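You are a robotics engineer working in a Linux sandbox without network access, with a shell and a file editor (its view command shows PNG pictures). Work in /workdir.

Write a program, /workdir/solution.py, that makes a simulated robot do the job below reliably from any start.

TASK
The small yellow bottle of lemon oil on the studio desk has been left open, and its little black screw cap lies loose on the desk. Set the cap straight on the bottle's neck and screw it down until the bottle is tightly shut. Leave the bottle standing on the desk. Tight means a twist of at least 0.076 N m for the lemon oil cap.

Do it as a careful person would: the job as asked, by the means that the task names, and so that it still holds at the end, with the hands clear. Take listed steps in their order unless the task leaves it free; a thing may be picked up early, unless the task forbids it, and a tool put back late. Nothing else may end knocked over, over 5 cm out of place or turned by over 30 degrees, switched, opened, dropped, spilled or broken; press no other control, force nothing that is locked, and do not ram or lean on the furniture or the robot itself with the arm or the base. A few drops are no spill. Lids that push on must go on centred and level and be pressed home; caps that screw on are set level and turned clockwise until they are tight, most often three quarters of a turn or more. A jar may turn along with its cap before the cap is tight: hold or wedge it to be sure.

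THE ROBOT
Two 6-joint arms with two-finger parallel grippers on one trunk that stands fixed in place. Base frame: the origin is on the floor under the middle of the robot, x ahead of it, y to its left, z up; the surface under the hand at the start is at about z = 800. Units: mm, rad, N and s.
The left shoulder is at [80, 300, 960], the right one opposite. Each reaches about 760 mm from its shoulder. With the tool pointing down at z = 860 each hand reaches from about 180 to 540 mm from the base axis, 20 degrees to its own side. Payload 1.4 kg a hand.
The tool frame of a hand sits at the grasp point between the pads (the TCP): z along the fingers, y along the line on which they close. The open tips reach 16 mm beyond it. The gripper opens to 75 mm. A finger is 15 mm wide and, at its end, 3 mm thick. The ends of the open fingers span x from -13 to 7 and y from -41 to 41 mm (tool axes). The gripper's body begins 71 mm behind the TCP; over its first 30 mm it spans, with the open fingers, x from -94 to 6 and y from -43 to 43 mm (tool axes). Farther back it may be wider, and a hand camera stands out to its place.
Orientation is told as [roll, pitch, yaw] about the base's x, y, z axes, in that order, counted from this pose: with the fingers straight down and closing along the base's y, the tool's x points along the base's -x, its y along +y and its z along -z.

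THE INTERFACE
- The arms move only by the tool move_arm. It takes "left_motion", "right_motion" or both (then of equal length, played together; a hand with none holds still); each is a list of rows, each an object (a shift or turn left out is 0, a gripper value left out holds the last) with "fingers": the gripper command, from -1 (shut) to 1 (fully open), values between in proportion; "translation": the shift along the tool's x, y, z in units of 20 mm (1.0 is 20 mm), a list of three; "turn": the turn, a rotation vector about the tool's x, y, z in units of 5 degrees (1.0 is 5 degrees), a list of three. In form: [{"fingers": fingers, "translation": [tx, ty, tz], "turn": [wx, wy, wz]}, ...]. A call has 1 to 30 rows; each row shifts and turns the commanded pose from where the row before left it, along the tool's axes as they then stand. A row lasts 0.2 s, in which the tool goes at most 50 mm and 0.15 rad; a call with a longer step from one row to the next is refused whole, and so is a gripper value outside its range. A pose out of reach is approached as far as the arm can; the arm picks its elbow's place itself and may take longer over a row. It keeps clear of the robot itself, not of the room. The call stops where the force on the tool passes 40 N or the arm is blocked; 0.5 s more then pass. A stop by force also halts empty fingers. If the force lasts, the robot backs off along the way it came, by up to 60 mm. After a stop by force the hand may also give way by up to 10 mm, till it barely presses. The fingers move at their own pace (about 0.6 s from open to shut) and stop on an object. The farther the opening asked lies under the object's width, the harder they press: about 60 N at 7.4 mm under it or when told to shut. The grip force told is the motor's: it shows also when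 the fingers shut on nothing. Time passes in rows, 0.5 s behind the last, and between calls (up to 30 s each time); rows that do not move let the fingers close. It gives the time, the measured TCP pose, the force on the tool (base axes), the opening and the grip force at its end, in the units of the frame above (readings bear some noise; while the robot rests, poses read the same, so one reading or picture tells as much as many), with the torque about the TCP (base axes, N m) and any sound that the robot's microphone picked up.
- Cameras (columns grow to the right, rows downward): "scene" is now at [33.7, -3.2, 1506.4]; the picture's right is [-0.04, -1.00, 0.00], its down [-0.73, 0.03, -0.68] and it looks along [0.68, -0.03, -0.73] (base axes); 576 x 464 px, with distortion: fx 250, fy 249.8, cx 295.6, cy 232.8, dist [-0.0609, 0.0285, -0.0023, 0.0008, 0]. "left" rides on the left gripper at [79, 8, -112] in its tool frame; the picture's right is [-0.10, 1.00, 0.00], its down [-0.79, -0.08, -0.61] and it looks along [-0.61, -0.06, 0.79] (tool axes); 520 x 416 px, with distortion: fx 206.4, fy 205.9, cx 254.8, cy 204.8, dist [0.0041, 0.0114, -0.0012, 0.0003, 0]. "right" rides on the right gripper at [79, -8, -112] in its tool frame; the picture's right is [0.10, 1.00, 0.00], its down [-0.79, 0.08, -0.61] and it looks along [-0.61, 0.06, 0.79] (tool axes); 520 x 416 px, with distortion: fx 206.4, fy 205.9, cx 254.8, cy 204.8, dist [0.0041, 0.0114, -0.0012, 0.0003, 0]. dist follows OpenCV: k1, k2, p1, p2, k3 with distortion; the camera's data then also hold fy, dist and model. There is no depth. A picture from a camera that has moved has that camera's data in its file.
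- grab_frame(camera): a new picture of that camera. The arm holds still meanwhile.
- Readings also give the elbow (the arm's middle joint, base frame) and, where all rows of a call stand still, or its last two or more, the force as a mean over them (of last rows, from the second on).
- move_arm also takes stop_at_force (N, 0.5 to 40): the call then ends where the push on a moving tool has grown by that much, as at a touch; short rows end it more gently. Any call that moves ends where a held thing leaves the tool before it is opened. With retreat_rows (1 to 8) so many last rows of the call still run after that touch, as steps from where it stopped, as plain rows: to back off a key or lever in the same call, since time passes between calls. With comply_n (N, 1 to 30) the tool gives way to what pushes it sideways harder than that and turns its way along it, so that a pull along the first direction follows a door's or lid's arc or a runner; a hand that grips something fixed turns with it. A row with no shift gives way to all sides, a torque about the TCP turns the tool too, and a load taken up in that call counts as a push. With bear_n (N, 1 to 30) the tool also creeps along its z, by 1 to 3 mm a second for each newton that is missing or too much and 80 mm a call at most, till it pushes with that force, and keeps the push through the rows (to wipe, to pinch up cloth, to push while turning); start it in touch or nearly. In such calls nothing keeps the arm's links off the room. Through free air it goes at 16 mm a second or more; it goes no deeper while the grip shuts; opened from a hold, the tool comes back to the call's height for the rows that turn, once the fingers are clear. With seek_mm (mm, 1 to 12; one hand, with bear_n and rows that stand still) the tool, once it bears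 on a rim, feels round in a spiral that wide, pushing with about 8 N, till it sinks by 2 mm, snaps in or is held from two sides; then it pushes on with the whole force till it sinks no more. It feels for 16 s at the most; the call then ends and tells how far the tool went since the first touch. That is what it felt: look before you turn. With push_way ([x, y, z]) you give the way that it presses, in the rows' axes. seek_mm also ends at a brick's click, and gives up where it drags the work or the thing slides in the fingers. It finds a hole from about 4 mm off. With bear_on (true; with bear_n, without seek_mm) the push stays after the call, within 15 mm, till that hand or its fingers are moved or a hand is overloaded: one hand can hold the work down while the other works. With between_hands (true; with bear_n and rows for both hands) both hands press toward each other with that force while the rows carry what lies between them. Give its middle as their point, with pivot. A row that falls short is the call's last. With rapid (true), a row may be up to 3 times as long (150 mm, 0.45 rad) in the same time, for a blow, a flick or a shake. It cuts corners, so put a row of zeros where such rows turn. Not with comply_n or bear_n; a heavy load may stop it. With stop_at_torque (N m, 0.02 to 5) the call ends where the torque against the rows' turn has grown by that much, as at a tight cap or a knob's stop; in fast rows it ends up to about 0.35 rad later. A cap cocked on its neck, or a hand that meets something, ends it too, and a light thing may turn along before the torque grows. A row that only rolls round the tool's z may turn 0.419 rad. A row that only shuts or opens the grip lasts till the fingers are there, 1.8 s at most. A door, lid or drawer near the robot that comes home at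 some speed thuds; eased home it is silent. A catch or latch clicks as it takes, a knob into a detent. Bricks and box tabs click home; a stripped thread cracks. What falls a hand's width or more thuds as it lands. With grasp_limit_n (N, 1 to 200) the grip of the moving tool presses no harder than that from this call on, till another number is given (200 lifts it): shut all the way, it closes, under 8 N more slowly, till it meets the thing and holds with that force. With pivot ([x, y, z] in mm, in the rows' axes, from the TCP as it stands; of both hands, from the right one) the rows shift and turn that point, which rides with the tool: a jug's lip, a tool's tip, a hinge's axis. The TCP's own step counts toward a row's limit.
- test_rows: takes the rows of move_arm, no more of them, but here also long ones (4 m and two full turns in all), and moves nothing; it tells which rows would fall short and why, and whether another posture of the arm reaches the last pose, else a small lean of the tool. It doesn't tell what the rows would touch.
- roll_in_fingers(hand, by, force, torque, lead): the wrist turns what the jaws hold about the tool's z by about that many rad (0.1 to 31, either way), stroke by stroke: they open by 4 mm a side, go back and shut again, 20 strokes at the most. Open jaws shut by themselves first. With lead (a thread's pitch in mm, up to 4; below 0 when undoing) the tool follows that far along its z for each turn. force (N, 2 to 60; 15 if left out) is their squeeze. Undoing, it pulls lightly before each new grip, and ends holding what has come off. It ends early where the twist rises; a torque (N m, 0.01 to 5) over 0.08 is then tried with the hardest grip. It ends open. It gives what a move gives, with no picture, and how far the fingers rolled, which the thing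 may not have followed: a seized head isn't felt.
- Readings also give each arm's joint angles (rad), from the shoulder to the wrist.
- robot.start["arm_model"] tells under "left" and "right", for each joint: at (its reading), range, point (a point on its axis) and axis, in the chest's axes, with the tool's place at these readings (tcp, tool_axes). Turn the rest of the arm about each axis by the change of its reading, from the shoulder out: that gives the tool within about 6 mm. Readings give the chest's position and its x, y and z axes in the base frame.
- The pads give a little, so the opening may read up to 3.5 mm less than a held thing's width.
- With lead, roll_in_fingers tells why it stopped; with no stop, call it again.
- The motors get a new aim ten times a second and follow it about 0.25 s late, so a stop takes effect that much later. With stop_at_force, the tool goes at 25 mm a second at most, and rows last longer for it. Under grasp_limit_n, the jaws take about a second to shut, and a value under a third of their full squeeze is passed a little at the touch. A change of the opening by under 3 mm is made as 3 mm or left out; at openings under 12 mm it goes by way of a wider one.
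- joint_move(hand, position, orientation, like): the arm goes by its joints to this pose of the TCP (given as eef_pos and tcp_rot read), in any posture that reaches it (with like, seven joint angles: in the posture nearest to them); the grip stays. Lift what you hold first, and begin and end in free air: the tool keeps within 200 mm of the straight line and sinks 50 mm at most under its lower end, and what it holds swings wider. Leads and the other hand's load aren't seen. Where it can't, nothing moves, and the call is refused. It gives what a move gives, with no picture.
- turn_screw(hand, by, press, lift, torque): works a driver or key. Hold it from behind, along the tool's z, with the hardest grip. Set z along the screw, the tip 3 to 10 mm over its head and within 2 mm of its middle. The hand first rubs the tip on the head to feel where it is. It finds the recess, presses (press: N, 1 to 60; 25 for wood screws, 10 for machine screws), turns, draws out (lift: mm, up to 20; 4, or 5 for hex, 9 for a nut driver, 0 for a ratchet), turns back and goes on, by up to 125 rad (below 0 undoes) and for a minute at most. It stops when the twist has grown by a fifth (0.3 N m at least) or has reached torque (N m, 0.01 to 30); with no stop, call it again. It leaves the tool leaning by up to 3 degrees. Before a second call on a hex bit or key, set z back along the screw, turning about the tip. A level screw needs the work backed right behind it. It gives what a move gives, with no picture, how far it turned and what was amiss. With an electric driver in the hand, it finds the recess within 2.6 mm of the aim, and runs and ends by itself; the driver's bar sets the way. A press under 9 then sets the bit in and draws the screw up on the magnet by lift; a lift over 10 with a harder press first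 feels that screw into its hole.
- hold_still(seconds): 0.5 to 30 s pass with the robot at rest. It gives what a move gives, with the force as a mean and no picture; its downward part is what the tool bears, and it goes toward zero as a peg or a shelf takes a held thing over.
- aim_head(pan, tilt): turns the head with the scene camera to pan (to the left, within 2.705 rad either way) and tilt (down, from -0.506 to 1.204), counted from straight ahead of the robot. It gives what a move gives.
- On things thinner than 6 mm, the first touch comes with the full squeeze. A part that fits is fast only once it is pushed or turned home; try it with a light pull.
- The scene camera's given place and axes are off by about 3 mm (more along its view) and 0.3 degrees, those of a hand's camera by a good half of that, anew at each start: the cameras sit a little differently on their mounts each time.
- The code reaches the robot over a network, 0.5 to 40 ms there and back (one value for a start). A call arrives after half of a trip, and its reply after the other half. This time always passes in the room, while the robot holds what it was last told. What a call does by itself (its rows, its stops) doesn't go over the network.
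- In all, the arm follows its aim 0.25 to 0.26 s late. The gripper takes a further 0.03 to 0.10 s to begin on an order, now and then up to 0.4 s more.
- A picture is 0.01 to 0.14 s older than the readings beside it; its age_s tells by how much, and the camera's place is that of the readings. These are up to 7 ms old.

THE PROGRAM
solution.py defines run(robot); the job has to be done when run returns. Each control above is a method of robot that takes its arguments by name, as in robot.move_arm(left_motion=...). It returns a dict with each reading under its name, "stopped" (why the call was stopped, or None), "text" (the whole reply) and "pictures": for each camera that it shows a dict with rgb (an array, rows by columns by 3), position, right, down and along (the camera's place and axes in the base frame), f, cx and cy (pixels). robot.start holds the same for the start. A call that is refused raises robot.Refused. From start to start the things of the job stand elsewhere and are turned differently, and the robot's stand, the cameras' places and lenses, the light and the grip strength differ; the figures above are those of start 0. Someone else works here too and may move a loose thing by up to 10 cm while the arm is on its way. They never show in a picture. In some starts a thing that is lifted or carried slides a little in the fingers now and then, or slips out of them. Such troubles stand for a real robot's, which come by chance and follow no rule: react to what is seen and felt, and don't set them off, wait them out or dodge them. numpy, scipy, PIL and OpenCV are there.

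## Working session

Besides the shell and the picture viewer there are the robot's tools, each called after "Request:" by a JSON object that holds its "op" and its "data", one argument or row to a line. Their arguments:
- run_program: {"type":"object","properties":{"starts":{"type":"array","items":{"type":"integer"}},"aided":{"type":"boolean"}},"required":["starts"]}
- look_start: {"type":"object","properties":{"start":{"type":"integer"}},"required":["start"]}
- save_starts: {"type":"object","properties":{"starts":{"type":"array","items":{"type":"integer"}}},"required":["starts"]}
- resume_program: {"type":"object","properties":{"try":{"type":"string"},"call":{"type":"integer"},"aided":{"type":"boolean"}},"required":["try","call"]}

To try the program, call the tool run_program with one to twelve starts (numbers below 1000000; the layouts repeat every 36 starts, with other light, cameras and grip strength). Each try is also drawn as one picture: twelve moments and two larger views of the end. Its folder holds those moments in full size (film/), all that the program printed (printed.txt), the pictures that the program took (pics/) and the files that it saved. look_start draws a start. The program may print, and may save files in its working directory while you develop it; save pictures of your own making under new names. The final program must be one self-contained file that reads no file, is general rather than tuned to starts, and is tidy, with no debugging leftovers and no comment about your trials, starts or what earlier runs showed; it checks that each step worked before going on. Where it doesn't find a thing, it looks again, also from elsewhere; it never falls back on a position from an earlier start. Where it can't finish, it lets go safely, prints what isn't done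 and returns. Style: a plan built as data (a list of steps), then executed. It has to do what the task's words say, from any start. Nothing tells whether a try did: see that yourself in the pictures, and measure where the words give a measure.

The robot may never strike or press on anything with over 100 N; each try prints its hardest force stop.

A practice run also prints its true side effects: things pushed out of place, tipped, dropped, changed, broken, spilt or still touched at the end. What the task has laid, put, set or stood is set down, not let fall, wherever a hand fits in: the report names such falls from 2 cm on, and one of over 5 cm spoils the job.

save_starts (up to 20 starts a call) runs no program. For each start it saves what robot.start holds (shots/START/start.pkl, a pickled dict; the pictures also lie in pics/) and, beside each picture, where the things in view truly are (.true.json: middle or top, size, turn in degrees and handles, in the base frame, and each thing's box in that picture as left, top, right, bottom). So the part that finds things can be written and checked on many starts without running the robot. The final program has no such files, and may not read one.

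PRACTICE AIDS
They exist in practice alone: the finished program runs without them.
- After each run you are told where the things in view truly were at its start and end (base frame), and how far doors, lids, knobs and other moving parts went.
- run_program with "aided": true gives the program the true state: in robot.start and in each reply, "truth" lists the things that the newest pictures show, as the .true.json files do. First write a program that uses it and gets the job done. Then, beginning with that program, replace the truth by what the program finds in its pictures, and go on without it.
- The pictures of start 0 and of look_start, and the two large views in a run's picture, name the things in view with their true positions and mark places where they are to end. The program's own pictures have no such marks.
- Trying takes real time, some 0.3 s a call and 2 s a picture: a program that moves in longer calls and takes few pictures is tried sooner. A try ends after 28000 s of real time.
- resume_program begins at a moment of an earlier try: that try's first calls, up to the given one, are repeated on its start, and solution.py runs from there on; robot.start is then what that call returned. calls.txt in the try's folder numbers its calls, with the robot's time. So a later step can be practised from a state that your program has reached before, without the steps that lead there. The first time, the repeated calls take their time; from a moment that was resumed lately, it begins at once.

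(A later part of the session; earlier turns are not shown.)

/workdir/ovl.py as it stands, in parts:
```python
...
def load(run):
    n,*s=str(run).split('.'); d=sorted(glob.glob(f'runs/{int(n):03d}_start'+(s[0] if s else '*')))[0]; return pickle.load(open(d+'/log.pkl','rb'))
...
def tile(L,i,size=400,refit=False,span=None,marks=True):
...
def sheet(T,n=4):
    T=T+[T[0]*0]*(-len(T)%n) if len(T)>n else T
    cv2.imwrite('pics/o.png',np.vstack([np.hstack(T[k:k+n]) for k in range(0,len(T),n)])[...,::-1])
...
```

Request:
{"op": "run_program", "data": {
  "starts": [130,132,139,149,119,152],
  "aided": true
}}

```text
start 130: the program ran to its end; ended at 539 s after 642 calls; force stops 0; side effects: none; picture: runs/037_start130/film.png
truly, at the start (base frame, mm): lemon oil bottle middle [497.0, -28.0, 852.0], turned 12.0 degrees; headphones middle [421.0, 295.0, 842.0], turned -70.0 degrees; headphone lead middle [395.0, 473.0, 808.0]; chorus pedal footswitch middle [596.0, -167.0, 847.0], slid to -0.0 (shut 0.0, open 4.0); gate pedal middle [600.0, -245.0, 820.0], turned -95.0 degrees; microphone boom middle [415.0, -405.0, 1027.0], turned to -0.0 degrees (shut -5.0, open 45.0); left control key middle [267.0, 186.0, 678.0], slid to -0.0 (shut 0.0, open 2.0); gate pedal depth knob middle [633.0, -263.0, 848.0], turned to 108.0 degrees (shut 0.0, open 270.0); gate pedal level knob middle [635.0, -233.0, 848.0], turned to 108.0 degrees (shut 0.0, open 270.0); left alt key middle [267.0, 157.0, 678.0], slid to -0.0 (shut 0.0, open 2.0); right arrow key middle [267.0, -141.0, 678.0], slid to -0.0 (shut 0.0, open 2.0); chorus pedal middle [630.0, -165.0, 820.0], turned -86.0 degrees; down arrow key middle [267.0, -122.0, 678.0], slid to -0.0 (shut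 0.0, open 2.0); preamp power switch middle [632.0, -340.0, 911.0], turned to 38.0 degrees (shut 0.0, open 38.0); function key middle [267.0, 132.0, 678.0], slid to -0.0 (shut 0.0, open 2.0); left arrow key middle [267.0, -102.0, 678.0], slid to -0.0 (shut 0.0, open 2.0)
truly, at the end (base frame, mm): lemon oil bottle middle [496.0, -22.0, 852.0], turned -86.0 degrees; headphones middle [421.0, 295.0, 842.0], turned -70.0 degrees; microphone boom middle [415.0, -405.0, 1027.0], turned to -0.0 degrees (shut -5.0, open 45.0); headphone lead middle [395.0, 473.0, 808.0]; left control key middle [267.0, 186.0, 678.0], slid to -0.0 (shut 0.0, open 2.0); right arrow key middle [267.0, -141.0, 678.0], slid to -0.0 (shut 0.0, open 2.0); left alt key middle [267.0, 157.0, 678.0], slid to -0.0 (shut 0.0, open 2.0); down arrow key middle [267.0, -122.0, 678.0], slid to -0.0 (shut 0.0, open 2.0); gate pedal footswitch middle [566.0, -242.0, 847.0], slid to -0.0 (shut 0.0, open 4.0); function key middle [267.0, 132.0, 678.0], slid to -0.0 (shut 0.0, open 2.0); left arrow key middle [267.0, -102.0, 678.0], slid to -0.0 (shut 0.0, open 2.0); lemon oil cap middle [496.0, -22.0, 897.0], turned -48.0 degrees; right control key middle [267.0, -46.0, 678.0], slid to -0.0 (shut 0.0, open 2.0); chorus pedal footswitch middle [596.0, -167.0, 847.0], slid to -0.0 (shut 0.0, open 4.0); gate pedal middle [600.0, -245.0, 820.0], turned -95.0 degrees; space bar middle [267.0, 60.0, 678.0], slid to -0.0 (shut 0.0, open 2.0)
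truly, parts that move: chorus pedal footswitch slides from 0 (shut) to 4 (open) mm: -0 at the start, -0 to -0 on the way, -0 at the end; microphone boom turns from -5 (shut) to 45 (open) degrees: -0 at the start, -0 to -0 on the way, -0 at the end; left control key slides from 0 (shut) to 2 (open) mm: -0 at the start, -0 to -0 on the way, -0 at the end; gate pedal depth knob turns from 0 (shut) to 270 (open) degrees: 108 at the start, 108 to 108 on the way, 108 at the end; gate pedal level knob turns from 0 (shut) to 270 (open) degrees: 108 at the start, 108 to 108 on the way, 108 at the end; left alt key slides from 0 (shut) to 2 (open) mm: -0 at the start, -0 to -0 on the way, -0 at the end; right arrow key slides from 0 (shut) to 2 (open) mm: -0 at the start, -0 to -0 on the way, -0 at the end; down arrow key slides from 0 (shut) to 2 (open) mm: -0 at the start, -0 to -0 on the way, -0 at the end
Could not pick the cap up: the cap is not where it was.
Could not bring the hand above the bottle: the bottle is not where it was.
The bottle stands on the desk, shut with a twist of 0.15 N m.

start 132: the program ran to its end; ended at 460 s after 563 calls; force stops 0; side effects: none; picture: runs/037_start132/film.png
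truly, at the start (base frame, mm): lemon oil bottle middle [562.0, 17.0, 852.0], turned 98.0 degrees; headphones middle [471.0, 345.0, 842.0], turned -70.0 degrees; left control key middle [317.0, 236.0, 678.0], slid to -0.0 (shut 0.0, open 2.0); microphone boom middle [465.0, -355.0, 1027.0], turned to -0.0 degrees (shut -5.0, open 45.0); left alt key middle [317.0, 207.0, 678.0], slid to -0.0 (shut 0.0, open 2.0); function key middle [317.0, 182.0, 678.0], slid to -0.0 (shut 0.0, open 2.0); headphone lead middle [445.0, 523.0, 808.0]; space bar middle [317.0, 110.0, 678.0], slid to -0.0 (shut 0.0, open 2.0); lemon oil cap middle [480.0, 90.0, 811.0], turned -90.0 degrees; right arrow key middle [317.0, -91.0, 678.0], slid to -0.0 (shut 0.0, open 2.0); down arrow key middle [317.0, -72.0, 678.0], slid to -0.0 (shut 0.0, open 2.0); computer keyboard middle [359.0, 70.0, 667.0], turned -90.0 degrees; left arrow key middle [317.0, -52.0, 678.0], slid to -0.0 (shut 0.0, open 2.0); gate pedal footswitch middle [616.0, -192.0, 847.0], slid to -0.0 (shut 0.0, open 4.0); right alt key middle [317.0, 34.0, 678.0], slid to -0.0 (shut 0.0, open 2.0); right control key middle [317.0, 4.0, 678.0], slid to -0.0 (shut 0.0, open 2.0)
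truly, at the end (base frame, mm): lemon oil bottle middle [568.0, 18.0, 852.0], turned -5.0 degrees; headphones middle [471.0, 345.0, 842.0], turned -70.0 degrees; microphone boom middle [465.0, -355.0, 1027.0], turned to -0.0 degrees (shut -5.0, open 45.0); left control key middle [317.0, 236.0, 678.0], slid to -0.0 (shut 0.0, open 2.0); left alt key middle [317.0, 207.0, 678.0], slid to -0.0 (shut 0.0, open 2.0); function key middle [317.0, 182.0, 678.0], slid to -0.0 (shut 0.0, open 2.0); right arrow key middle [317.0, -91.0, 678.0], slid to -0.0 (shut 0.0, open 2.0); space bar middle [317.0, 110.0, 678.0], slid to -0.0 (shut 0.0, open 2.0); down arrow key middle [317.0, -72.0, 678.0], slid to -0.0 (shut 0.0, open 2.0); left arrow key middle [317.0, -52.0, 678.0], slid to -0.0 (shut 0.0, open 2.0); headphone lead middle [445.0, 523.0, 808.0]; computer keyboard middle [359.0, 70.0, 667.0], turned -90.0 degrees; right alt key middle [317.0, 34.0, 678.0], slid to -0.0 (shut 0.0, open 2.0); right control key middle [317.0, 4.0, 678.0], slid to -0.0 (shut 0.0, open 2.0); lemon oil cap middle [568.0, 18.0, 897.0], turned -50.0 degrees; microphone arm middle [345.0, -629.0, 965.0], turned to -20.0 degrees (shut -20.0, open 80.0)
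truly, parts that move: left control key slides from 0 (shut) to 2 (open) mm: -0 at the start, -0 to -0 on the way, -0 at the end; microphone boom turns from -5 (shut) to 45 (open) degrees: -0 at the start, -0 to -0 on the way, -0 at the end; left alt key slides from 0 (shut) to 2 (open) mm: -0 at the start, -0 to -0 on the way, -0 at the end; function key slides from 0 (shut) to 2 (open) mm: -0 at the start, -0 to -0 on the way, -0 at the end; space bar slides from 0 (shut) to 2 (open) mm: -0 at the start, -0 to -0 on the way, -0 at the end; right arrow key slides from 0 (shut) to 2 (open) mm: -0 at the start, -0 to -0 on the way, -0 at the end; down arrow key slides from 0 (shut) to 2 (open) mm: -0 at the start, -0 to -0 on the way, -0 at the end; left arrow key slides from 0 (shut) to 2 (open) mm: -0 at the start, -0 to -0 on the way, -0 at the end
Could not stand the bottle back in its place: the bottle is not where it was.
The bottle stands on the desk, shut with a twist of 0.20 N m.

start 139: the program ran to its end; ended at 2322 s after 3699 calls; force stops 0; side effects: none; picture: runs/037_start139/film.png
truly, at the start (base frame, mm): lemon oil bottle middle [439.0, -66.0, 852.0], turned 125.0 degrees; headphones middle [521.0, 245.0, 842.0], turned -70.0 degrees; headphone lead middle [495.0, 423.0, 808.0]; right arrow key middle [367.0, -191.0, 678.0], slid to -0.0 (shut 0.0, open 2.0); microphone boom middle [515.0, -455.0, 1027.0], turned to -0.0 degrees (shut -5.0, open 45.0); down arrow key middle [367.0, -172.0, 678.0], slid to -0.0 (shut 0.0, open 2.0); left arrow key middle [367.0, -152.0, 678.0], slid to -0.0 (shut 0.0, open 2.0); left control key middle [367.0, 136.0, 678.0], slid to -0.0 (shut 0.0, open 2.0); left alt key middle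 [367.0, 107.0, 678.0], slid to -0.0 (shut 0.0, open 2.0); right control key middle [367.0, -96.0, 678.0], slid to -0.0 (shut 0.0, open 2.0); function key middle [367.0, 82.0, 678.0], slid to -0.0 (shut 0.0, open 2.0); gate pedal middle [700.0, -295.0, 820.0], turned -95.0 degrees; chorus pedal footswitch middle [696.0, -217.0, 847.0], slid to -0.0 (shut 0.0, open 4.0); right alt key middle [367.0, -66.0, 678.0], slid to -0.0 (shut 0.0, open 2.0); lemon oil cap middle [530.0, -10.0, 811.0], turned -90.0 degrees; gate pedal depth knob middle [733.0, -313.0, 848.0], turned to 108.0 degrees (shut 0.0, open 270.0)
truly, at the end (base frame, mm): lemon oil bottle middle [443.0, -59.0, 852.0], turned 128.0 degrees; lemon oil cap middle [421.0, 132.0, 811.0], turned -147.0 degrees; headphones middle [525.0, 257.0, 842.0], turned -70.0 degrees; right arrow key middle [367.0, -191.0, 678.0], slid to -0.0 (shut 0.0, open 2.0); down arrow key middle [367.0, -172.0, 678.0], slid to -0.0 (shut 0.0, open 2.0); left arrow key middle [367.0, -152.0, 678.0], slid to -0.0 (shut 0.0, open 2.0); up arrow key middle [387.0, -172.0, 678.0], slid to -0.0 (shut 0.0, open 2.0); headphone lead middle [496.0, 427.0, 808.0]; left control key middle [367.0, 136.0, 678.0], slid to -0.0 (shut 0.0, open 2.0); right control key middle [367.0, -96.0, 678.0], slid to -0.0 (shut 0.0, open 2.0); left shift key middle [391.0, 135.0, 678.0], slid to -0.0 (shut 0.0, open 2.0); microphone boom middle [515.0, -455.0, 1027.0], turned to -0.0 degrees (shut -5.0, open 45.0); right shift key middle [391.0, -106.0, 678.0], slid to -0.0 (shut 0.0, open 2.0); left alt key middle [367.0, 107.0, 678.0], slid to -0.0 (shut 0.0, open 2.0); right alt key middle [367.0, -66.0, 678.0], slid to -0.0 (shut 0.0, open 2.0); function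 key middle [367.0, 82.0, 678.0], slid to -0.0 (shut 0.0, open 2.0)
truly, parts that move: right arrow key slides from 0 (shut) to 2 (open) mm: -0 at the start, -0 to -0 on the way, -0 at the end; microphone boom turns from -5 (shut) to 45 (open) degrees: -0 at the start, -0 to -0 on the way, -0 at the end; down arrow key slides from 0 (shut) to 2 (open) mm: -0 at the start, -0 to -0 on the way, -0 at the end; left arrow key slides from 0 (shut) to 2 (open) mm: -0 at the start, -0 to -0 on the way, -0 at the end; left control key slides from 0 (shut) to 2 (open) mm: -0 at the start, -0 to -0 on the way, -0 at the end; left alt key slides from 0 (shut) to 2 (open) mm: -0 at the start, -0 to -0 on the way, -0 at the end; right control key slides from 0 (shut) to 2 (open) mm: -0 at the start, -0 to -0 on the way, -0 at the end; function key slides from 0 (shut) to 2 (open) mm: -0 at the start, -0 to -0 on the way, -0 at the end
Could not bring the hand above the bottle: the cap is not in the fingers.
Could not set the cap on the neck: the cap does not go onto the neck.
Could not set the cap on the neck: the cap does not go onto the neck.
Could not set the cap on the neck: the cap does not go onto the neck.
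Could not set the cap on the neck: the cap does not go onto the neck.
Could not set the cap on the neck: the cap does not go onto the neck.
Could not set the cap on the neck: the cap does not go onto the neck.
Could not set the cap on the neck: the cap does not go onto the neck.
Not done: the cap is not screwed tight.

start 149: the program ran to its end; ended at 2509 s after 3947 calls; force stops 0; side effects: none; picture: runs/037_start149/film.png
truly, at the start (base frame, mm): lemon oil bottle middle [401.0, -48.0, 852.0], turned 168.0 degrees; headphones middle [471.0, 295.0, 842.0], turned -70.0 degrees; headphone lead middle [445.0, 473.0, 808.0]; left control key middle [317.0, 186.0, 678.0], slid to -0.0 (shut 0.0, open 2.0); microphone boom middle [465.0, -405.0, 1027.0], turned to -0.0 degrees (shut -5.0, open 45.0); left alt key middle [317.0, 157.0, 678.0], slid to -0.0 (shut 0.0, open 2.0); right arrow key middle [317.0, -141.0, 678.0], slid to -0.0 (shut 0.0, open 2.0); function key middle [317.0, 132.0, 678.0], slid to -0.0 (shut 0.0, open 2.0); down arrow key middle [317.0, -122.0, 678.0], slid to -0.0 (shut 0.0, open 2.0); left arrow key middle [317.0, -102.0, 678.0], slid to -0.0 (shut 0.0, open 2.0); space bar middle [317.0, 60.0, 678.0], slid to -0.0 (shut 0.0, open 2.0); gate pedal footswitch middle [616.0, -242.0, 847.0], slid to -0.0 (shut 0.0, open 4.0); lemon oil cap middle [480.0, 40.0, 811.0], turned -90.0 degrees; right control key middle [317.0, -46.0, 678.0], slid to -0.0 (shut 0.0, open 2.0); right alt key middle [317.0, -16.0, 678.0], slid to -0.0 (shut 0.0, open 2.0); gate pedal middle [650.0, -245.0, 820.0], turned -95.0 degrees
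truly, at the end (base frame, mm): lemon oil bottle middle [405.0, -45.0, 852.0], turned 165.0 degrees; headphones middle [471.0, 295.0, 842.0], turned -70.0 degrees; lemon oil cap middle [412.0, 120.0, 811.0], turned -112.0 degrees; microphone boom middle [465.0, -405.0, 1027.0], turned to -0.0 degrees (shut -5.0, open 45.0); right arrow key middle [317.0, -141.0, 678.0], slid to -0.0 (shut 0.0, open 2.0); left control key middle [317.0, 186.0, 678.0], slid to -0.0 (shut 0.0, open 2.0); down arrow key middle [317.0, -122.0, 678.0], slid to -0.0 (shut 0.0, open 2.0); left alt key middle [317.0, 157.0, 678.0], slid to -0.0 (shut 0.0, open 2.0); headphone lead middle [445.0, 473.0, 808.0]; left arrow key middle [317.0, -102.0, 678.0], slid to -0.0 (shut 0.0, open 2.0); function key middle [317.0, 132.0, 678.0], slid to -0.0 (shut 0.0, open 2.0); right control key middle [317.0, -46.0, 678.0], slid to -0.0 (shut 0.0, open 2.0); space bar middle [317.0, 60.0, 678.0], slid to -0.0 (shut 0.0, open 2.0); gate pedal footswitch middle [616.0, -242.0, 847.0], slid to -0.0 (shut 0.0, open 4.0); right alt key middle [317.0, -16.0, 678.0], slid to -0.0 (shut 0.0, open 2.0); computer keyboard middle [359.0, 20.0, 667.0], turned -90.0 degrees
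truly, parts that move: left control key slides from 0 (shut) to 2 (open) mm: -0 at the start, -0 to -0 on the way, -0 at the end; microphone boom turns from -5 (shut) to 45 (open) degrees: -0 at the start, -0 to -0 on the way, -0 at the end; left alt key slides from 0 (shut) to 2 (open) mm: -0 at the start, -0 to -0 on the way, -0 at the end; right arrow key slides from 0 (shut) to 2 (open) mm: -0 at the start, -0 to -0 on the way, -0 at the end; function key slides from 0 (shut) to 2 (open) mm: -0 at the start, -0 to -0 on the way, -0 at the end; down arrow key slides from 0 (shut) to 2 (open) mm: -0 at the start, -0 to -0 on the way, -0 at the end; left arrow key slides from 0 (shut) to 2 (open) mm: -0 at the start, -0 to -0 on the way, -0 at the end; space bar slides from 0 (shut) to 2 (open) mm: -0 at the start, -0 to -0 on the way, -0 at the end
Could not bring the hand above the bottle: the cap is not in the fingers.
Could not set the cap on the neck: the cap does not go onto the neck.
Could not set the cap on the neck: the cap does not go onto the neck.
Could not set the cap on the neck: the cap does not go onto the neck.
Could not set the cap on the neck: the cap does not go onto the neck.
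Could not set the cap on the neck: the cap does not go onto the neck.
Could not set the cap on the neck: the cap does not go onto the neck.
Could not set the cap on the neck: the cap does not go onto the neck.
Not done: the cap is not screwed tight.

start 119: the program ran to its end; ended at 2529 s after 4053 calls; force stops 0; side effects: lemon oil is still touched; picture: runs/037_start119/film.png
truly, at the start (base frame, mm): lemon oil bottle middle [587.0, -44.0, 852.0], turned -96.0 degrees; headphones middle [471.0, 295.0, 842.0], turned -70.0 degrees; headphone lead middle [445.0, 473.0, 808.0]; left control key middle [317.0, 186.0, 678.0], slid to -0.0 (shut 0.0, open 2.0); microphone boom middle [465.0, -405.0, 1027.0], turned to -0.0 degrees (shut -5.0, open 45.0); left alt key middle [317.0, 157.0, 678.0], slid to -0.0 (shut 0.0, open 2.0); right arrow key middle [317.0, -141.0, 678.0], slid to -0.0 (shut 0.0, open 2.0); function key middle [317.0, 132.0, 678.0], slid to -0.0 (shut 0.0, open 2.0); down arrow key middle [317.0, -122.0, 678.0], slid to -0.0 (shut 0.0, open 2.0); left arrow key middle [317.0, -102.0, 678.0], slid to -0.0 (shut 0.0, open 2.0); space bar middle [317.0, 60.0, 678.0], slid to -0.0 (shut 0.0, open 2.0); lemon oil cap middle [480.0, 40.0, 811.0], turned -90.0 degrees; right control key middle [317.0, -46.0, 678.0], slid to -0.0 (shut 0.0, open 2.0); right alt key middle [317.0, -16.0, 678.0], slid to -0.0 (shut 0.0, open 2.0); gate pedal middle [650.0, -245.0, 820.0], turned -95.0 degrees; computer keyboard middle [359.0, 20.0, 667.0], turned -90.0 degrees
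truly, at the end (base frame, mm): lemon oil bottle middle [599.0, -36.0, 853.0], turned -89.0 degrees; pick box lid middle [670.0, -85.0, 849.0], turned -78.0 degrees; pick box middle [670.0, -85.0, 823.0], turned -78.0 degrees; chorus pedal footswitch middle [646.0, -167.0, 847.0], slid to -0.0 (shut 0.0, open 4.0); chorus pedal middle [680.0, -165.0, 820.0], turned -86.0 degrees; chorus pedal level knob middle [713.0, -148.0, 848.0], turned to 108.0 degrees (shut 0.0, open 270.0); headphones middle [779.0, 50.0, 842.0], turned -90.0 degrees; chorus pedal depth knob middle [715.0, -178.0, 848.0], turned to 108.0 degrees (shut 0.0, open 270.0); headphones middle [471.0, 295.0, 842.0], turned -70.0 degrees; gate pedal level knob middle [685.0, -233.0, 848.0], turned to 108.0 degrees (shut 0.0, open 270.0); gate pedal middle [650.0, -245.0, 820.0], turned -95.0 degrees; keyboard tray middle [550.0, -62.0, 649.0], slid to 0.0 (shut 0.0, open 260.0); lemon oil cap middle [419.0, 123.0, 811.0], turned 64.0 degrees; left control key middle [317.0, 186.0, 678.0], slid to -0.0 (shut 0.0, open 2.0); left alt key middle [317.0, 157.0, 678.0], slid to -0.0 (shut 0.0, open 2.0); headphone lead middle [445.0, 473.0, 808.0]
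truly, parts that move: left control key slides from 0 (shut) to 2 (open) mm: -0 at the start, -0 to -0 on the way, -0 at the end; microphone boom turns from -5 (shut) to 45 (open) degrees: -0 at the start, -0 to -0 on the way, -0 at the end; left alt key slides from 0 (shut) to 2 (open) mm: -0 at the start, -0 to -0 on the way, -0 at the end; right arrow key slides from 0 (shut) to 2 (open) mm: -0 at the start, -0 to -0 on the way, -0 at the end; function key slides from 0 (shut) to 2 (open) mm: -0 at the start, -0 to -0 on the way, -0 at the end; down arrow key slides from 0 (shut) to 2 (open) mm: -0 at the start, -0 to -0 on the way, -0 at the end; left arrow key slides from 0 (shut) to 2 (open) mm: -0 at the start, -0 to -0 on the way, -0 at the end; space bar slides from 0 (shut) to 2 (open) mm: -0 at the start, -0 to -0 on the way, -0 at the end
Could not bring the hand above the bottle: the cap is not in the fingers.
Could not set the cap on the neck: the cap does not go onto the neck.
Could not set the cap on the neck: the cap does not go onto the neck.
Could not set the cap on the neck: the cap does not go onto the neck.
Could not set the cap on the neck: the cap does not go onto the neck.
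Could not set the cap on the neck: the cap does not go onto the neck.
Could not set the cap on the neck: the cap does not go onto the neck.
Could not set the cap on the neck: the cap does not go onto the neck.
Could not stand the bottle back in its place: the right arm was stopped: stopped in row 3 (right hand): the arm was blocked; the commanded pose is now the measured one.
Not done: the cap is not screwed tight.

start 152: the program ran to its end; ended at 2246 s after 3383 calls; force stops 0; side effects: none; picture: runs/037_start152/film.png
truly, at the start (base frame, mm): lemon oil bottle middle [407.0, 6.0, 852.0], turned 147.0 degrees; headphones middle [471.0, 295.0, 842.0], turned -70.0 degrees; headphone lead middle [445.0, 473.0, 808.0]; left control key middle [317.0, 186.0, 678.0], slid to -0.0 (shut 0.0, open 2.0); microphone boom middle [465.0, -405.0, 1027.0], turned to -0.0 degrees (shut -5.0, open 45.0); left alt key middle [317.0, 157.0, 678.0], slid to -0.0 (shut 0.0, open 2.0); right arrow key middle [317.0, -141.0, 678.0], slid to -0.0 (shut 0.0, open 2.0); function key middle [317.0, 132.0, 678.0], slid to -0.0 (shut 0.0, open 2.0); down arrow key middle [317.0, -122.0, 678.0], slid to -0.0 (shut 0.0, open 2.0); left arrow key middle [317.0, -102.0, 678.0], slid to -0.0 (shut 0.0, open 2.0); space bar middle [317.0, 60.0, 678.0], slid to -0.0 (shut 0.0, open 2.0); gate pedal footswitch middle [616.0, -242.0, 847.0], slid to -0.0 (shut 0.0, open 4.0); lemon oil cap middle [480.0, 40.0, 811.0], turned -90.0 degrees; right control key middle [317.0, -46.0, 678.0], slid to -0.0 (shut 0.0, open 2.0); right alt key middle [317.0, -16.0, 678.0], slid to -0.0 (shut 0.0, open 2.0); gate pedal middle [650.0, -245.0, 820.0], turned -95.0 degrees
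truly, at the end (base frame, mm): lemon oil bottle middle [411.0, 11.0, 852.0], turned 149.0 degrees; headphones middle [471.0, 295.0, 842.0], turned -70.0 degrees; lemon oil cap middle [413.0, 112.0, 811.0], turned -158.0 degrees; microphone boom middle [465.0, -405.0, 1027.0], turned to -0.0 degrees (shut -5.0, open 45.0); right arrow key middle [317.0, -141.0, 678.0], slid to -0.0 (shut 0.0, open 2.0); left control key middle [317.0, 186.0, 678.0], slid to -0.0 (shut 0.0, open 2.0); down arrow key middle [317.0, -122.0, 678.0], slid to -0.0 (shut 0.0, open 2.0); left alt key middle [317.0, 157.0, 678.0], slid to -0.0 (shut 0.0, open 2.0); left arrow key middle [317.0, -102.0, 678.0], slid to -0.0 (shut 0.0, open 2.0); headphone lead middle [445.0, 473.0, 808.0]; function key middle [317.0, 132.0, 678.0], slid to -0.0 (shut 0.0, open 2.0); right control key middle [317.0, -46.0, 678.0], slid to -0.0 (shut 0.0, open 2.0); space bar middle [317.0, 60.0, 678.0], slid to -0.0 (shut 0.0, open 2.0); right alt key middle [317.0, -16.0, 678.0], slid to -0.0 (shut 0.0, open 2.0); gate pedal footswitch middle [616.0, -242.0, 847.0], slid to -0.0 (shut 0.0, open 4.0); computer keyboard middle [359.0, 20.0, 667.0], turned -90.0 degrees
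truly, parts that move: left control key slides from 0 (shut) to 2 (open) mm: -0 at the start, -0 to -0 on the way, -0 at the end; microphone boom turns from -5 (shut) to 45 (open) degrees: -0 at the start, -0 to -0 on the way, -0 at the end; left alt key slides from 0 (shut) to 2 (open) mm: -0 at the start, -0 to -0 on the way, -0 at the end; right arrow key slides from 0 (shut) to 2 (open) mm: -0 at the start, -0 to -0 on the way, -0 at the end; function key slides from 0 (shut) to 2 (open) mm: -0 at the start, -0 to -0 on the way, -0 at the end; down arrow key slides from 0 (shut) to 2 (open) mm: -0 at the start, -0 to -0 on the way, -0 at the end; left arrow key slides from 0 (shut) to 2 (open) mm: -0 at the start, -0 to -0 on the way, -0 at the end; space bar slides from 0 (shut) to 2 (open) mm: -0 at the start, -0 to -0 on the way, -0 at the end
Could not bring the hand above the bottle: the cap is not in the fingers.
Could not set the cap on the neck: the cap does not go onto the neck.
Could not set the cap on the neck: the cap does not go onto the neck.
Could not set the cap on the neck: the cap does not go onto the neck.
Could not set the cap on the neck: the cap does not go onto the neck.
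Could not set the cap on the neck: the cap does not go onto the neck.
Could not set the cap on the neck: the cap does not go onto the neck.
Could not set the cap on the neck: the cap does not go onto the neck.
Not done: the cap is not screwed tight.
```

```bash
cd /workdir && for s in 139 149 119 152; do echo "#### $s"; grep -n -A14 'INJECT' runs/037_start$s/log.txt | grep -E 'pic|PRINT|==|INJECT' | cut -c1-160 | head -8; grep -E ' scene ' runs/037_start$s/log.txt | tail -1; done; echo; tail -32 runs/037_start119/log.txt | cut -c1-200
```

```text
#### 139
102:!!!! INJECT bring the hand above the bottle
104-PRINT Could not bring the hand above the bottle: the cap is not in the fingers.
105-== let go @ 131
106-== look over the desk @ 133
107- pic14 @138 scene b[386, 41, 852] t0 y141 c[517, 61, 811] t180 y-152
112-== stand the cap within upright reach @ 138
113- pic15 @145 left b[386, 41, 852] t0 y141 c[517, 61, 811] t180 y-152
 pic996 @3699 scene b[443, -59, 852] t0 y128 c[421, 132, 811] t180 y-147
#### 149
101:!!!! INJECT bring the hand above the bottle
103-PRINT Could not bring the hand above the bottle: the cap is not in the fingers.
104-== let go @ 136
105-== look over the desk @ 138
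106- pic14 @143 scene b[362, 10, 852] t0 y176 c[473, 59, 811] t90 y-103
111-== stand the cap within upright reach @ 143
112- pic15 @153 left b[362, 10, 852] t0 y176 c[473, 59, 811] t90 y-103
 pic1076 @3947 scene b[405, -45, 852] t0 y165 c[412, 120, 811] t90 y-112
#### 119
108:!!!! INJECT bring the hand above the bottle
109-PRINT Could not bring the hand above the bottle: the cap is not in the fingers.
110-== let go @ 145
111-== look over the desk @ 147
112- pic14 @152 scene b[355, 14, 852] t0 y-76 c[435, 56, 811] t90 y-127
117-== stand the cap within upright reach @ 152
118- pic15 @158 left b[355, 14, 852] t0 y-76 c[435, 56, 811] t90 y-127
 pic1108 @4028 scene b[355, 14, 852] t0 y-76 c[419, 123, 811] t90 y64
#### 152
100:!!!! INJECT bring the hand above the bottle
101-PRINT Could not bring the hand above the bottle: the cap is not in the fingers.
102-== let go @ 134
103-== look over the desk @ 136
104- pic14 @141 scene b[356, 15, 852] t0 y153 c[444, 62, 811] t180 y-154
109-== stand the cap within upright reach @ 141
110- pic15 @147 left b[356, 15, 852] t0 y153 c[444, 62, 811] t180 y-154
 pic897 @3383 scene b[411, 11, 852] t0 y149 c[413, 112, 811] t180 y-158

  aim_cap @3967-3969 p1105 f2513 way[0.1 0.6 0.2] true[1.4 2.6 0. ] cap[ 0.9 -0.6 25.6] q0.7,0.9 fg1.8
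  lift @3969-3972 [349.    4.8 938.5] F[-2.8  2.8 -1.6]
PRINT Could not set the cap on the neck: the cap does not go onto the neck.
== let go @ 3972
== look for room for the cap @ 3973
 pic1106 @3978 scene b[355, 14, 852] t0 y-76 c[292, 259, 947] t89 y71
    fit2514 bottle [360.   13.1 800. ] ax[ 0. -0.] q0.53
    fit2515 bottle [360.   13.1 800. ] ax[ 0. -0.] q0.53
== put the cap down again @ 3978
  lower @3981-4017 [417.3 118.2 823.1] F[ 2.2 -1.3  1.3]
 pic1107 @4023 scene b[355, 14, 852] t0 y-76 c[419, 123, 811] t90 y64
    fit2522 cap [425.5 124.4 800. ] ax[-0. -0.] q0.76
    fit2523 cap [425.6 124.5 800. ] ax[-0. -0.] q0.76
 pic1108 @4028 scene b[355, 14, 852] t0 y-76 c[419, 123, 811] t90 y64
 pic1109 @4030 right b[355, 14, 852] t0 y-76 c[419, 123, 811] t90 y64
    fit2526 bottle [354.3  -0.1 786.1] ax[2.9 2.5] q0.87
    fit2527 bottle [354.3  -0.2 786.1] ax[3.  2.7] q0.85
    fit2528 bottle [353.9  -0.6 795.8] ax[3.9 3.5] q0.50
    fit2529 bottle [354.3  -0.2 786.1] ax[3.  2.7] q0.86
    fit2530 bottle [354.3  -0.2 786.1] ax[3.  2.7] q0.86
 pic1110 @4034 right b[355, 14, 852] t0 y-76 c[419, 123, 811] t90 y64
    fit2531 bottle [362.8  10.  790. ] ax[-1.  -2.1] q0.84
    fit2532 bottle [363.3  10.7 789.8] ax[-1.7 -3. ] q0.82
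    fit2533 bottle [363.   10.4 789.9] ax[-1.3 -2.5] q0.83
    fit2534 bottle [363.4  10.9 789.8] ax[-1.9 -3.2] q0.82
    fit2535 bottle [363.   10.3 789.9] ax[-1.3 -2.5] q0.82
  grip @4038-4039 right [364.6  11.3 830.5] w43.5 lev[-1.4  1.9]
  take @4023-4039 (array([360. ,  13.1, 800. ]), array([361.1,   6.8, 789.1]))
  lift @4039-4046 [363.5  11.4 843.4] F[-0.9 -0.7 -3.3]
   ! stopped in row 3 (right hand): the arm was blocked; the commanded pose is now the measured one
PRINT Could not stand the bottle back in its place: the right arm was stopped: stopped in row 3 (right hand): the arm was blocked; the commanded pose is now the measured one.
PRINT Not done: the cap is not screwed tight.
```

```bash
cd /workdir && ls && cat pp.py && cat mv.py && grep -E 'pic[0-9]+ .* scene' runs/037_start139/log.txt | cut -c1-120 | head -14
```

```text
bias.py
cal.py
calib.py
collect.py
dist.py
dr.py
e1.py
e10.py
e11.py
e12.py
e2.py
e3.py
e4.py
e5.py
e6.py
e7.py
e8.py
e9.py
early.pkl
ed.py
ev.py
fa.py
fr.py
fr2.py
fz.py
g.py
k2.py
k3.py
kin.py
kp.py
last.sh
lib.py
low.py
mk.sh
mont.py
mv.py
o2.py
o3.py
ov.py
ovl.py
pics
plan.py
pp.py
pr.py
rel.py
rep.sh
room.py
runs
sd.py
sh.py
shots
sm.py
solution.py
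solution_036.py
src
src_v1
src_v2
src_v3
src_v4
start0
stiff.py
t_free.py
t_near.py
t_scene.py
tab.py
vis.py
x1.py
x2.py
z.py
import sys; from ovl import *
T=[]
for a in sys.argv[1:]:
    run,idx=a.split(':');L=load(run)
    for i in idx.split(','):
        cam,p,t=L['pics'][int(i)];im=p['rgb']
        if cam!='scene': im=im[::-1,::-1]
        im=cv2.resize(im,(520,416));cv2.putText(im,f'{run}:{i}',(3,14),0,.5,(255,0,255),1);T.append(im)
sheet(T,3)
import sys; from ovl import *
np.set_printoptions(precision=1,suppress=True,linewidth=200)
from scipy.spatial.transform import Rotation as R
L=load(sys.argv[1]);a,b=int(sys.argv[2]),int(sys.argv[3])
for n,name,k,r in L['moves']:
    if a<=n<=b and name=='move_arm':
        s='left' if 'left_motion' in k else 'right';rows=k[s+'_motion']
        ax=R.from_euler('xyz',r[s+'_tcp_rot']).as_matrix()@np.diag([-1,1,-1])
        d=ax@sum(np.array(x.get('translation',[0,0,0])) for x in rows)*20
        print(n,s[0],'d',d,'p',np.array(r[s+'_eef_pos']),'rot',np.degrees(r[s+'_tcp_rot']),'F',np.array(r[s+'_ft_force']),'T',np.round(np.array(r[s+'_ft_torque'])*100).astype(int),'w',r[s+'_gripper_width'],{x:y for x,y in k.items() if 'motion' not in x} or '')
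 pic0 @10 scene b[439, -66, 852] t0 y125 c[530, -10, 811] t0 y-90
 pic2 @18 scene b[439, -66, 852] t0 y125 c[530, -10, 811] t0 y-90
 pic5 @61 scene b[439, -66, 852] t0 y125 c[417, 114, 811] t0 y-85
 pic6 @66 scene b[439, -66, 852] t0 y125 c[417, 114, 811] t0 y-85
 pic9 @110 scene b[386, 41, 852] t0 y141 c[417, 114, 811] t0 y-85
 pic11 @119 scene b[386, 41, 852] t0 y141 c[417, 114, 811] t0 y-85
 pic14 @138 scene b[386, 41, 852] t0 y141 c[517, 61, 811] t180 y-152
 pic16 @146 scene b[386, 41, 852] t0 y141 c[517, 61, 811] t180 y-152
 pic19 @196 scene b[386, 41, 852] t0 y141 c[420, 114, 811] t180 y-152
 pic21 @205 scene b[386, 41, 852] t0 y141 c[420, 114, 811] t180 y-152
 pic193 @758 scene b[386, 41, 852] t0 y141 c[294, 256, 943] t177 y-133
 pic194 @804 scene b[386, 41, 852] t0 y141 c[419, 125, 811] t180 y-149
 pic196 @813 scene b[386, 41, 852] t0 y141 c[419, 125, 811] t180 y-149
 pic330 @1248 scene b[386, 41, 852] t0 y141 c[293, 254, 939] t179 y-132
```

```bash
cd /workdir && cat ovl.py && python mv.py 37.119 4046 4056 | cut -c1-190; for s in 139 149 119 152; do echo "# $s"; grep -E '^ pic(1[0-9]|2[0-9]) .* left' runs/037_start$s/log.txt | cut -c1-100 | sed -n 1,9p; done; du -sh runs; df -h . | tail -1
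```

```text
import pickle,sys,glob
sys.path.insert(0,'src')
from a_vision import *
def load(run):
    n,*s=str(run).split('.'); d=sorted(glob.glob(f'runs/{int(n):03d}_start'+(s[0] if s else '*')))[0]; return pickle.load(open(d+'/log.pkl','rb'))
def view_of(L,F):
    v=View(L['pics'][F['pic']][1]);v.origin,v.axes=F['origin'],F['axes'];v.hidden=np.unpackbits(F['hidden']).reshape(v.hidden.shape);return v
def tile(L,i,size=400,refit=False,span=None,marks=True):
    F=L['fits'][i];v=view_of(L,F);sh=BOTTLE if F['shape']=='bottle' else CAP;pose=Pose(*F['pose']);q=F['q']
    if refit: pose,q=fit(v,sh,Pose(*F['guess']),F['spread'],F['covered'])
    al=v.project(np.vstack(sh.solids(pose)));m=(al.min(0)+al.max(0))/2;k=size/(span or (np.ptp(al,axis=0).max()+24))
    sg=1 if L['pics'][F['pic']][0]=='scene' else -1
    M=np.array([[sg*k,0,size/2-sg*k*m[0]],[0,sg*k,size/2-sg*k*m[1]]]);im=cv2.warpAffine(v.rgb.astype(np.uint8),M,(size,size),flags=cv2.INTER_CUBIC)
    hid=v.hidden|v.mask(F['covered'],2)
    if marks:
        cs,_=cv2.findContours(cv2.warpAffine(hid*255,M,(size,size))//128,cv2.RETR_LIST,cv2.CHAIN_APPROX_NONE);cv2.drawContours(im,cs,-1,(0,160,0),1)
        P,N,I=outline(v,sh,pose,hid);uv=v.project(pose.carry(P));o,c=find_edges(v,sh,uv,N,I,2)
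        for p in uv: cv2.circle(im,tuple(np.round(M@np.r_[p,1]).astype(int)),1,(0,120,255),-1)
        for p,w in zip(uv+o[:,None]*N,c):
            if w>.1: cv2.circle(im,tuple(np.round(M@np.r_[p,1]).astype(int)),1,(255,0,0),-1)
    cv2.putText(im,f'{i} q{q:.2f}',(3,14),0,.5,(255,0,255),1);return im
def sheet(T,n=4):
    T=T+[T[0]*0]*(-len(T)%n) if len(T)>n else T
    cv2.imwrite('pics/o.png',np.vstack([np.hstack(T[k:k+n]) for k in range(0,len(T),n)])[...,::-1])
if __name__=='__main__':
    T=[]
    for a in sys.argv[1:]:
        run,idx,*o=a.split(':');L=load(run);o=o[0] if o else ''
        T+=[tile(L,int(i),refit='r' in o,span=400 if 'w' in o else None,marks='n' not in o) for i in idx.split(',')]
    sheet(T)
4046 r d [0.9 1.1 4. ] p [363.5  11.4 843.4] rot [  4.2 -50.5  43.1] F [-0.9 -0.7 -3.3] T [ 4 -8  9] w 43.5 
4047 r d [33.5 -9.7  0.2] p [398.5   6.6 855.3] rot [  3.8 -52.1  39.3] F [-0.4  0.7 -1.1] T [-3  3 12] w 43.2 
4048 r d [ 32.4 -12.7 -12.6] p [437.    1.3 854.3] rot [  4.5 -52.5  35.2] F [-5.7 -3.1  2.9] T [-1 -5  7] w 43.2 
4049 r d [ 27.7 -15.5 -11.9] p [469.6  -5.8 853.8] rot [  4.2 -52.5  32.4] F [-4.8 -1.9  3.7] T [ 5 -2 -3] w 43.2 
4050 r d [ 28.8 -16.9 -11.8] p [507.1 -17.  853.1] rot [  3.8 -52.2  29.5] F [-5.7 -2.   5.4] T [ 10 -14   4] w 43.2 
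4051 r d [ 25.5 -13.6 -11.4] p [537.7 -25.6 852.7] rot [  3.7 -52.4  27.2] F [-5.9 -1.9  6.9] T [  6 -10  -1] w 43.2 
4052 r d [ 28.7 -13.5 -11.3] p [574.8 -36.6 851.5] rot [  3.3 -52.4  24.8] F [-5.6 -1.3 10.1] T [1 1 4] w 43.2 
4053 r d [ 25.6 -10.3 -10.8] p [606.9 -41.3 854.3] rot [  4.1 -52.6  22.5] F [1.2 1.4 0.3] T [10 -9  2] w 43.2 
# 139
 pic10 @118 left b[386, 41, 852] t0 y141 c[417, 114, 811] t0 y-85
 pic12 @121 left b[386, 41, 852] t0 y141 c[417, 114, 811] t0 y-85
 pic13 @125 left b[386, 41, 852] t0 y141 c[417, 114, 811] t0 y-85
 pic15 @145 left b[386, 41, 852] t0 y141 c[517, 61, 811] t180 y-152
 pic17 @148 left b[386, 41, 852] t0 y141 c[517, 61, 811] t180 y-152
 pic18 @156 left b[386, 41, 852] t0 y141 c[517, 61, 811] t180 y-152
 pic20 @204 left b[386, 41, 852] t0 y141 c[420, 114, 811] t180 y-152
 pic22 @207 left b[386, 41, 852] t0 y141 c[420, 114, 811] t180 y-152
 pic23 @217 left b[386, 41, 852] t0 y141 c[420, 114, 811] t180 y-152
# 149
 pic10 @114 left b[362, 10, 852] t0 y176 c[415, 79, 811] t0 y-91
 pic12 @117 left b[362, 10, 852] t0 y176 c[415, 79, 811] t0 y-91
 pic13 @121 left b[362, 10, 852] t0 y176 c[415, 79, 811] t0 y-91
 pic15 @153 left b[362, 10, 852] t0 y176 c[473, 59, 811] t90 y-103
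 pic17 @156 left b[362, 10, 852] t0 y176 c[473, 59, 811] t90 y-103
 pic18 @162 left b[362, 10, 852] t0 y176 c[473, 59, 811] t90 y-103
 pic20 @207 left b[362, 10, 852] t0 y176 c[425, 86, 811] t90 y-117
 pic22 @210 left b[362, 10, 852] t0 y176 c[425, 86, 811] t90 y-117
 pic23 @214 left b[362, 10, 852] t0 y176 c[425, 86, 811] t90 y-117
# 119
 pic10 @127 left b[355, 14, 852] t0 y-76 c[404, 85, 811] t0 y-87
 pic12 @130 left b[355, 14, 852] t0 y-76 c[404, 85, 811] t0 y-87
 pic13 @133 left b[355, 14, 852] t0 y-76 c[404, 85, 811] t0 y-87
 pic15 @158 left b[355, 14, 852] t0 y-76 c[435, 56, 811] t90 y-127
 pic17 @161 left b[355, 14, 852] t0 y-76 c[435, 56, 811] t90 y-127
 pic18 @165 left b[355, 14, 852] t0 y-76 c[435, 56, 811] t90 y-127
 pic20 @207 left b[355, 14, 852] t0 y-76 c[404, 79, 811] t90 y-122
 pic22 @210 left b[355, 14, 852] t0 y-76 c[404, 79, 811] t90 y-122
 pic23 @213 left b[355, 14, 852] t0 y-76 c[404, 79, 811] t90 y-122
# 152
 pic10 @114 left b[356, 15, 852] t0 y153 c[402, 89, 811] t0 y-90
 pic12 @117 left b[356, 15, 852] t0 y153 c[402, 89, 811] t0 y-90
 pic13 @121 left b[356, 15, 852] t0 y153 c[402, 89, 811] t0 y-90
 pic15 @147 left b[356, 15, 852] t0 y153 c[444, 62, 811] t180 y-154
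 pic17 @150 left b[356, 15, 852] t0 y153 c[444, 62, 811] t180 y-154
 pic18 @158 left b[356, 15, 852] t0 y153 c[444, 62, 811] t180 y-154
 pic20 @197 left b[356, 15, 852] t0 y153 c[404, 86, 811] t180 y-154
 pic22 @200 left b[356, 15, 852] t0 y153 c[404, 86, 811] t180 y-154
 pic23 @209 left b[356, 15, 852] t0 y153 c[404, 86, 811] t180 y-154
9.0G	runs
/dev/vda        252G   11G   71G  13% /
```

```bash
cd /workdir && python mv.py 37.119 4036 4046 | cut -c1-170; echo; grep -nE 'grip @|lift @|lower @' runs/037_start119/log.txt | head -7; ls -d runs/03[3-5]_*; python mv.py 37.132 535 556 | grep ' r ' | cut -c1-170
```

```text
4036 r d [-1.3 -1.  -3.5] p [367.8  13.  833.6] rot [  3.2 -50.8  43.9] F [-0.2  0.4  1.8] T [-7  2  0] w 75.0 
4037 r d [-1.5 -1.1 -1.6] p [366.1  12.1 831.8] rot [  3.9 -50.8  43.1] F [0.2 1.7 2.1] T [-10   3  -9] w 75.0 
4038 r d [-0.5 -0.5  0.2] p [365.2  11.2 831.1] rot [  3.9 -50.7  43.1] F [1.2 1.4 1.4] T [-5 -2 -5] w 75.0 
4039 r d [0. 0. 0.] p [364.6  11.3 830.5] rot [  4.1 -50.4  43.1] F [-0.5  0.3  0.7] T [-7  3 -4] w 43.5 {'grasp_limit_n': 30}
4040 r d [-0. -0.  4.] p [364.7  11.1 830.7] rot [  4.2 -50.4  43. ] F [-0.1  1.1 -1.8] T [ 0 -8 -7] w 43.5 
4041 r d [-0.   0.1  4. ] p [363.5   9.7 831.2] rot [  4.  -49.7  43.2] F [-0.2  0.3 -5.1] T [12 -7  2] w 43.5 
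4042 r d [0.6 0.8 4. ] p [362.5   8.9 831.5] rot [  4.1 -49.1  43.1] F [ 3.2  3.4 -4.8] T [ 8 -7 -2] w 43.5 
4043 r d [1.1 1.2 4. ] p [360.5   7.3 833.1] rot [  4.1 -48.6  43.1] F [ 2.5  1.5 -2.5] T [-5  2 -2] w 43.5 
4044 r d [2. 2. 4.] p [361.2   7.3 834.4] rot [  4.1 -48.8  43. ] F [ 1.4  3.3 -3.8] T [-5  3  3] w 43.5 
4045 r d [1.7 2.  4. ] p [362.6   9.  837.5] rot [  4.2 -49.5  43. ] F [ 0.3  1.  -1.8] T [-10  11  -3] w 43.5 
4046 r d [0.9 1.1 4. ] p [363.5  11.4 843.4] rot [  4.2 -50.5  43.1] F [-0.9 -0.7 -3.3] T [ 4 -8  9] w 43.5 

43:  grip @37-38 left [476.5  37.1 822.3] w21.0 lev[ 5.  -6.1]
45:  lift @38-46 [475.3  37.6 832.5] F[-3.2  1.3 -2. ]
46:  lower @49-59 [399.7  81.  823.9] F[-0.1  1.1  1. ]
70:  grip @89-90 right [596.5 -48.4 829.7] w43.5 lev[0.3 2.1]
72:  lift @90-97 [594.8 -49.  839.3] F[ 4.1  2.8 -2.8]
73:  lower @104-114 [363.1  12.2 830.5] F[1.7 0.7 0.5]
106:  grip @142-143 left [400.8  78.9 820.8] w21.0 lev[ 0.9 -4. ]
runs/033_start22
runs/033_start28
runs/033_start29
runs/033_start31
runs/033_start32
runs/033_start33
runs/033_start34
runs/033_start35
runs/033_start41
runs/033_start47
runs/033_start58
runs/033_start60
runs/034_start22
runs/034_start24
runs/034_start31
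runs/035_start102
runs/035_start72
runs/035_start73
runs/035_start76
runs/035_start77
runs/035_start79
runs/035_start82
runs/035_start84
runs/035_start85
runs/035_start90
runs/035_start93
runs/035_start99
535 r d [0.5 0.9 0.6] p [378.9  38.3 848.6] rot [ -0.9 -47.2  47.5] F [-2.2 -2.3  0.5] T [ 3 -6  3] w 74.8 
536 r d [0. 0. 0.] p [379.6  38.8 849.6] rot [ -1.2 -46.8  47.5] F [-0.5 -0.3  0.7] T [-10   7   2] w 42.1 {'grasp_limit_n': 30}
537 r d [ 0. -0.  4.] p [379.6  38.8 849.8] rot [ -1.1 -46.8  47.5] F [ 1.   0.4 -1.5] T [ 7 -5  2] w 42.1 
538 r d [0. 0. 4.] p [379.5  38.6 850. ] rot [ -1.1 -46.6  47.6] F [ 0.7  1.4 -3.2] T [14 -8  2] w 42.1 
539 r d [0.1 0.1 4. ] p [377.3  36.7 850.2] rot [ -1.2 -45.8  47.6] F [ 0.4  0.1 -3.6] T [ 8 -6  0] w 42.1 
540 r d [1.2 1.1 4. ] p [376.4  35.  850.4] rot [ -1.2 -45.4  47.3] F [ 0.4  0.8 -3.5] T [ 5 -8  3] w 42.1 
541 r d [1.6 1.9 4. ] p [376.5  35.3 852.6] rot [ -1.2 -45.3  47.3] F [ 5.   3.7 -3.8] T [-4  4  6] w 42.1 
542 r d [1.5 1.7 4. ] p [377.4  36.  854.6] rot [ -1.2 -45.6  47.3] F [ 1.   0.3 -3.6] T [ 9 -7  3] w 42.1 
543 r d [1.1 1.4 4. ] p [379.   36.7 859.6] rot [ -1.3 -46.3  47.5] F [ 0.7 -0.1 -5.4] T [ 8 -7 -4] w 42.1 
544 r d [38.7 -3.2  0.9] p [417.1  39.2 871.7] rot [ -1.4 -48.6  44.6] F [-6.4 -5.4 -1.4] T [ 7 -7 -5] w 42.1 
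545 r d [ 39.2  -8.2 -12.3] p [455.3  32.3 859.6] rot [ -1.9 -47.2  41.5] F [-6.  -4.9  0.6] T [ 1  2 -1] w 42.1 
546 r d [40.1 -3.1  0.1] p [496.4  31.2 861.4] rot [ -2.1 -47.4  38.5] F [ 0.1 -0.6 -0.8] T [-3  5  4] w 42.1 
547 r d [37.9 -3.5 -1.8] p [534.5  29.6 860.1] rot [ -2.2 -47.4  36.5] F [-7.  -3.9 -1.8] T [ 5 -3  2] w 42.1 
548 r d [38.6 -4.2 -0.5] p [573.7  25.4 859.8] rot [ -2.3 -47.3  34. ] F [-6.8 -3.9 -1.6] T [  1 -13  -3] w 42.1 
549 r d [-0.3  0.5 -4. ] p [573.3  25.2 855.5] rot [ -2.3 -46.9  34. ] F [-6.1 -3.5 -1.2] T [ 2 -5  0] w 42.1 
550 r d [-0.1  0.6 -4. ] p [572.9  26.3 853.3] rot [ -2.4 -46.9  34.2] F [2.9 1.4 0.9] T [-6 12  2] w 42.1 
551 r d [ 0.1  0.1 -4. ] p [574.5  26.1 850.4] rot [ -2.4 -47.1  34.1] F [-3.  -1.6  0.7] T [-1  0 -2] w 42.1 
552 r d [-0.6  0.2 -4. ] p [577.1  28.4 850.4] rot [ -2.4 -48.2  34.1] F [0.5 1.9 0.8] T [-6 12  2] w 42.1 
553 r d [-1.9 -0.9 -4. ] p [577.5  29.4 850.2] rot [ -2.4 -48.6  34.2] F [-1.1 -0.8  1.5] T [-9 17  4] w 42.1 
554 r d [-2.1 -1.4 -4. ] p [578.6  29.1 849.8] rot [ -2.2 -48.9  34. ] F [-4.5 -3.3  2.4] T [-1 -1  2] w 42.1 
555 r d [-2.7 -1.3 -4. ] p [578.   30.  849.8] rot [ -2.3 -49.1  34.1] F [4.2 3.6 3. ] T [-10  19   3] w 42.1 
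556 r d [ 6.1  3.8 13.2] p [577.   29.5 850.2] rot [ -2.3 -48.6  33.8] F [-4.2 -3.1 -0.9] T [ 9 -8  2] w 42.1 
```

```bash
cd /workdir && cat > zc.py <<'E'
import sys; from ovl import *
# zoom on the cap, in each named picture, around the last cap fit of that picture
T=[]
for a in sys.argv[1:]:
    run,idx=a.split(':');L=load(run)
    for i in map(int,idx.split(',')):
        k=[n for n,F in enumerate(L['fits']) if F['pic']==i and F['shape']=='cap'][-1]
        im=tile(L,k,size=260,marks=False); im=np.uint8(255*(im/255.)**0.55)
        t=L['pics'][i][2].get('cap',{}); cv2.putText(im,f"{run}:{i} t{t.get('tilt')} y{t.get('yaw')}",(3,252),0,.45,(0,0,255),1);T.append(im)
sheet(T,5)
E
python zc.py 37.139:12,13,18,22,23 37.149:12,13,18,22,23 37.119:12,13,18,22,23 37.152:12,13,18,22,23
```

```text
(no output)
```

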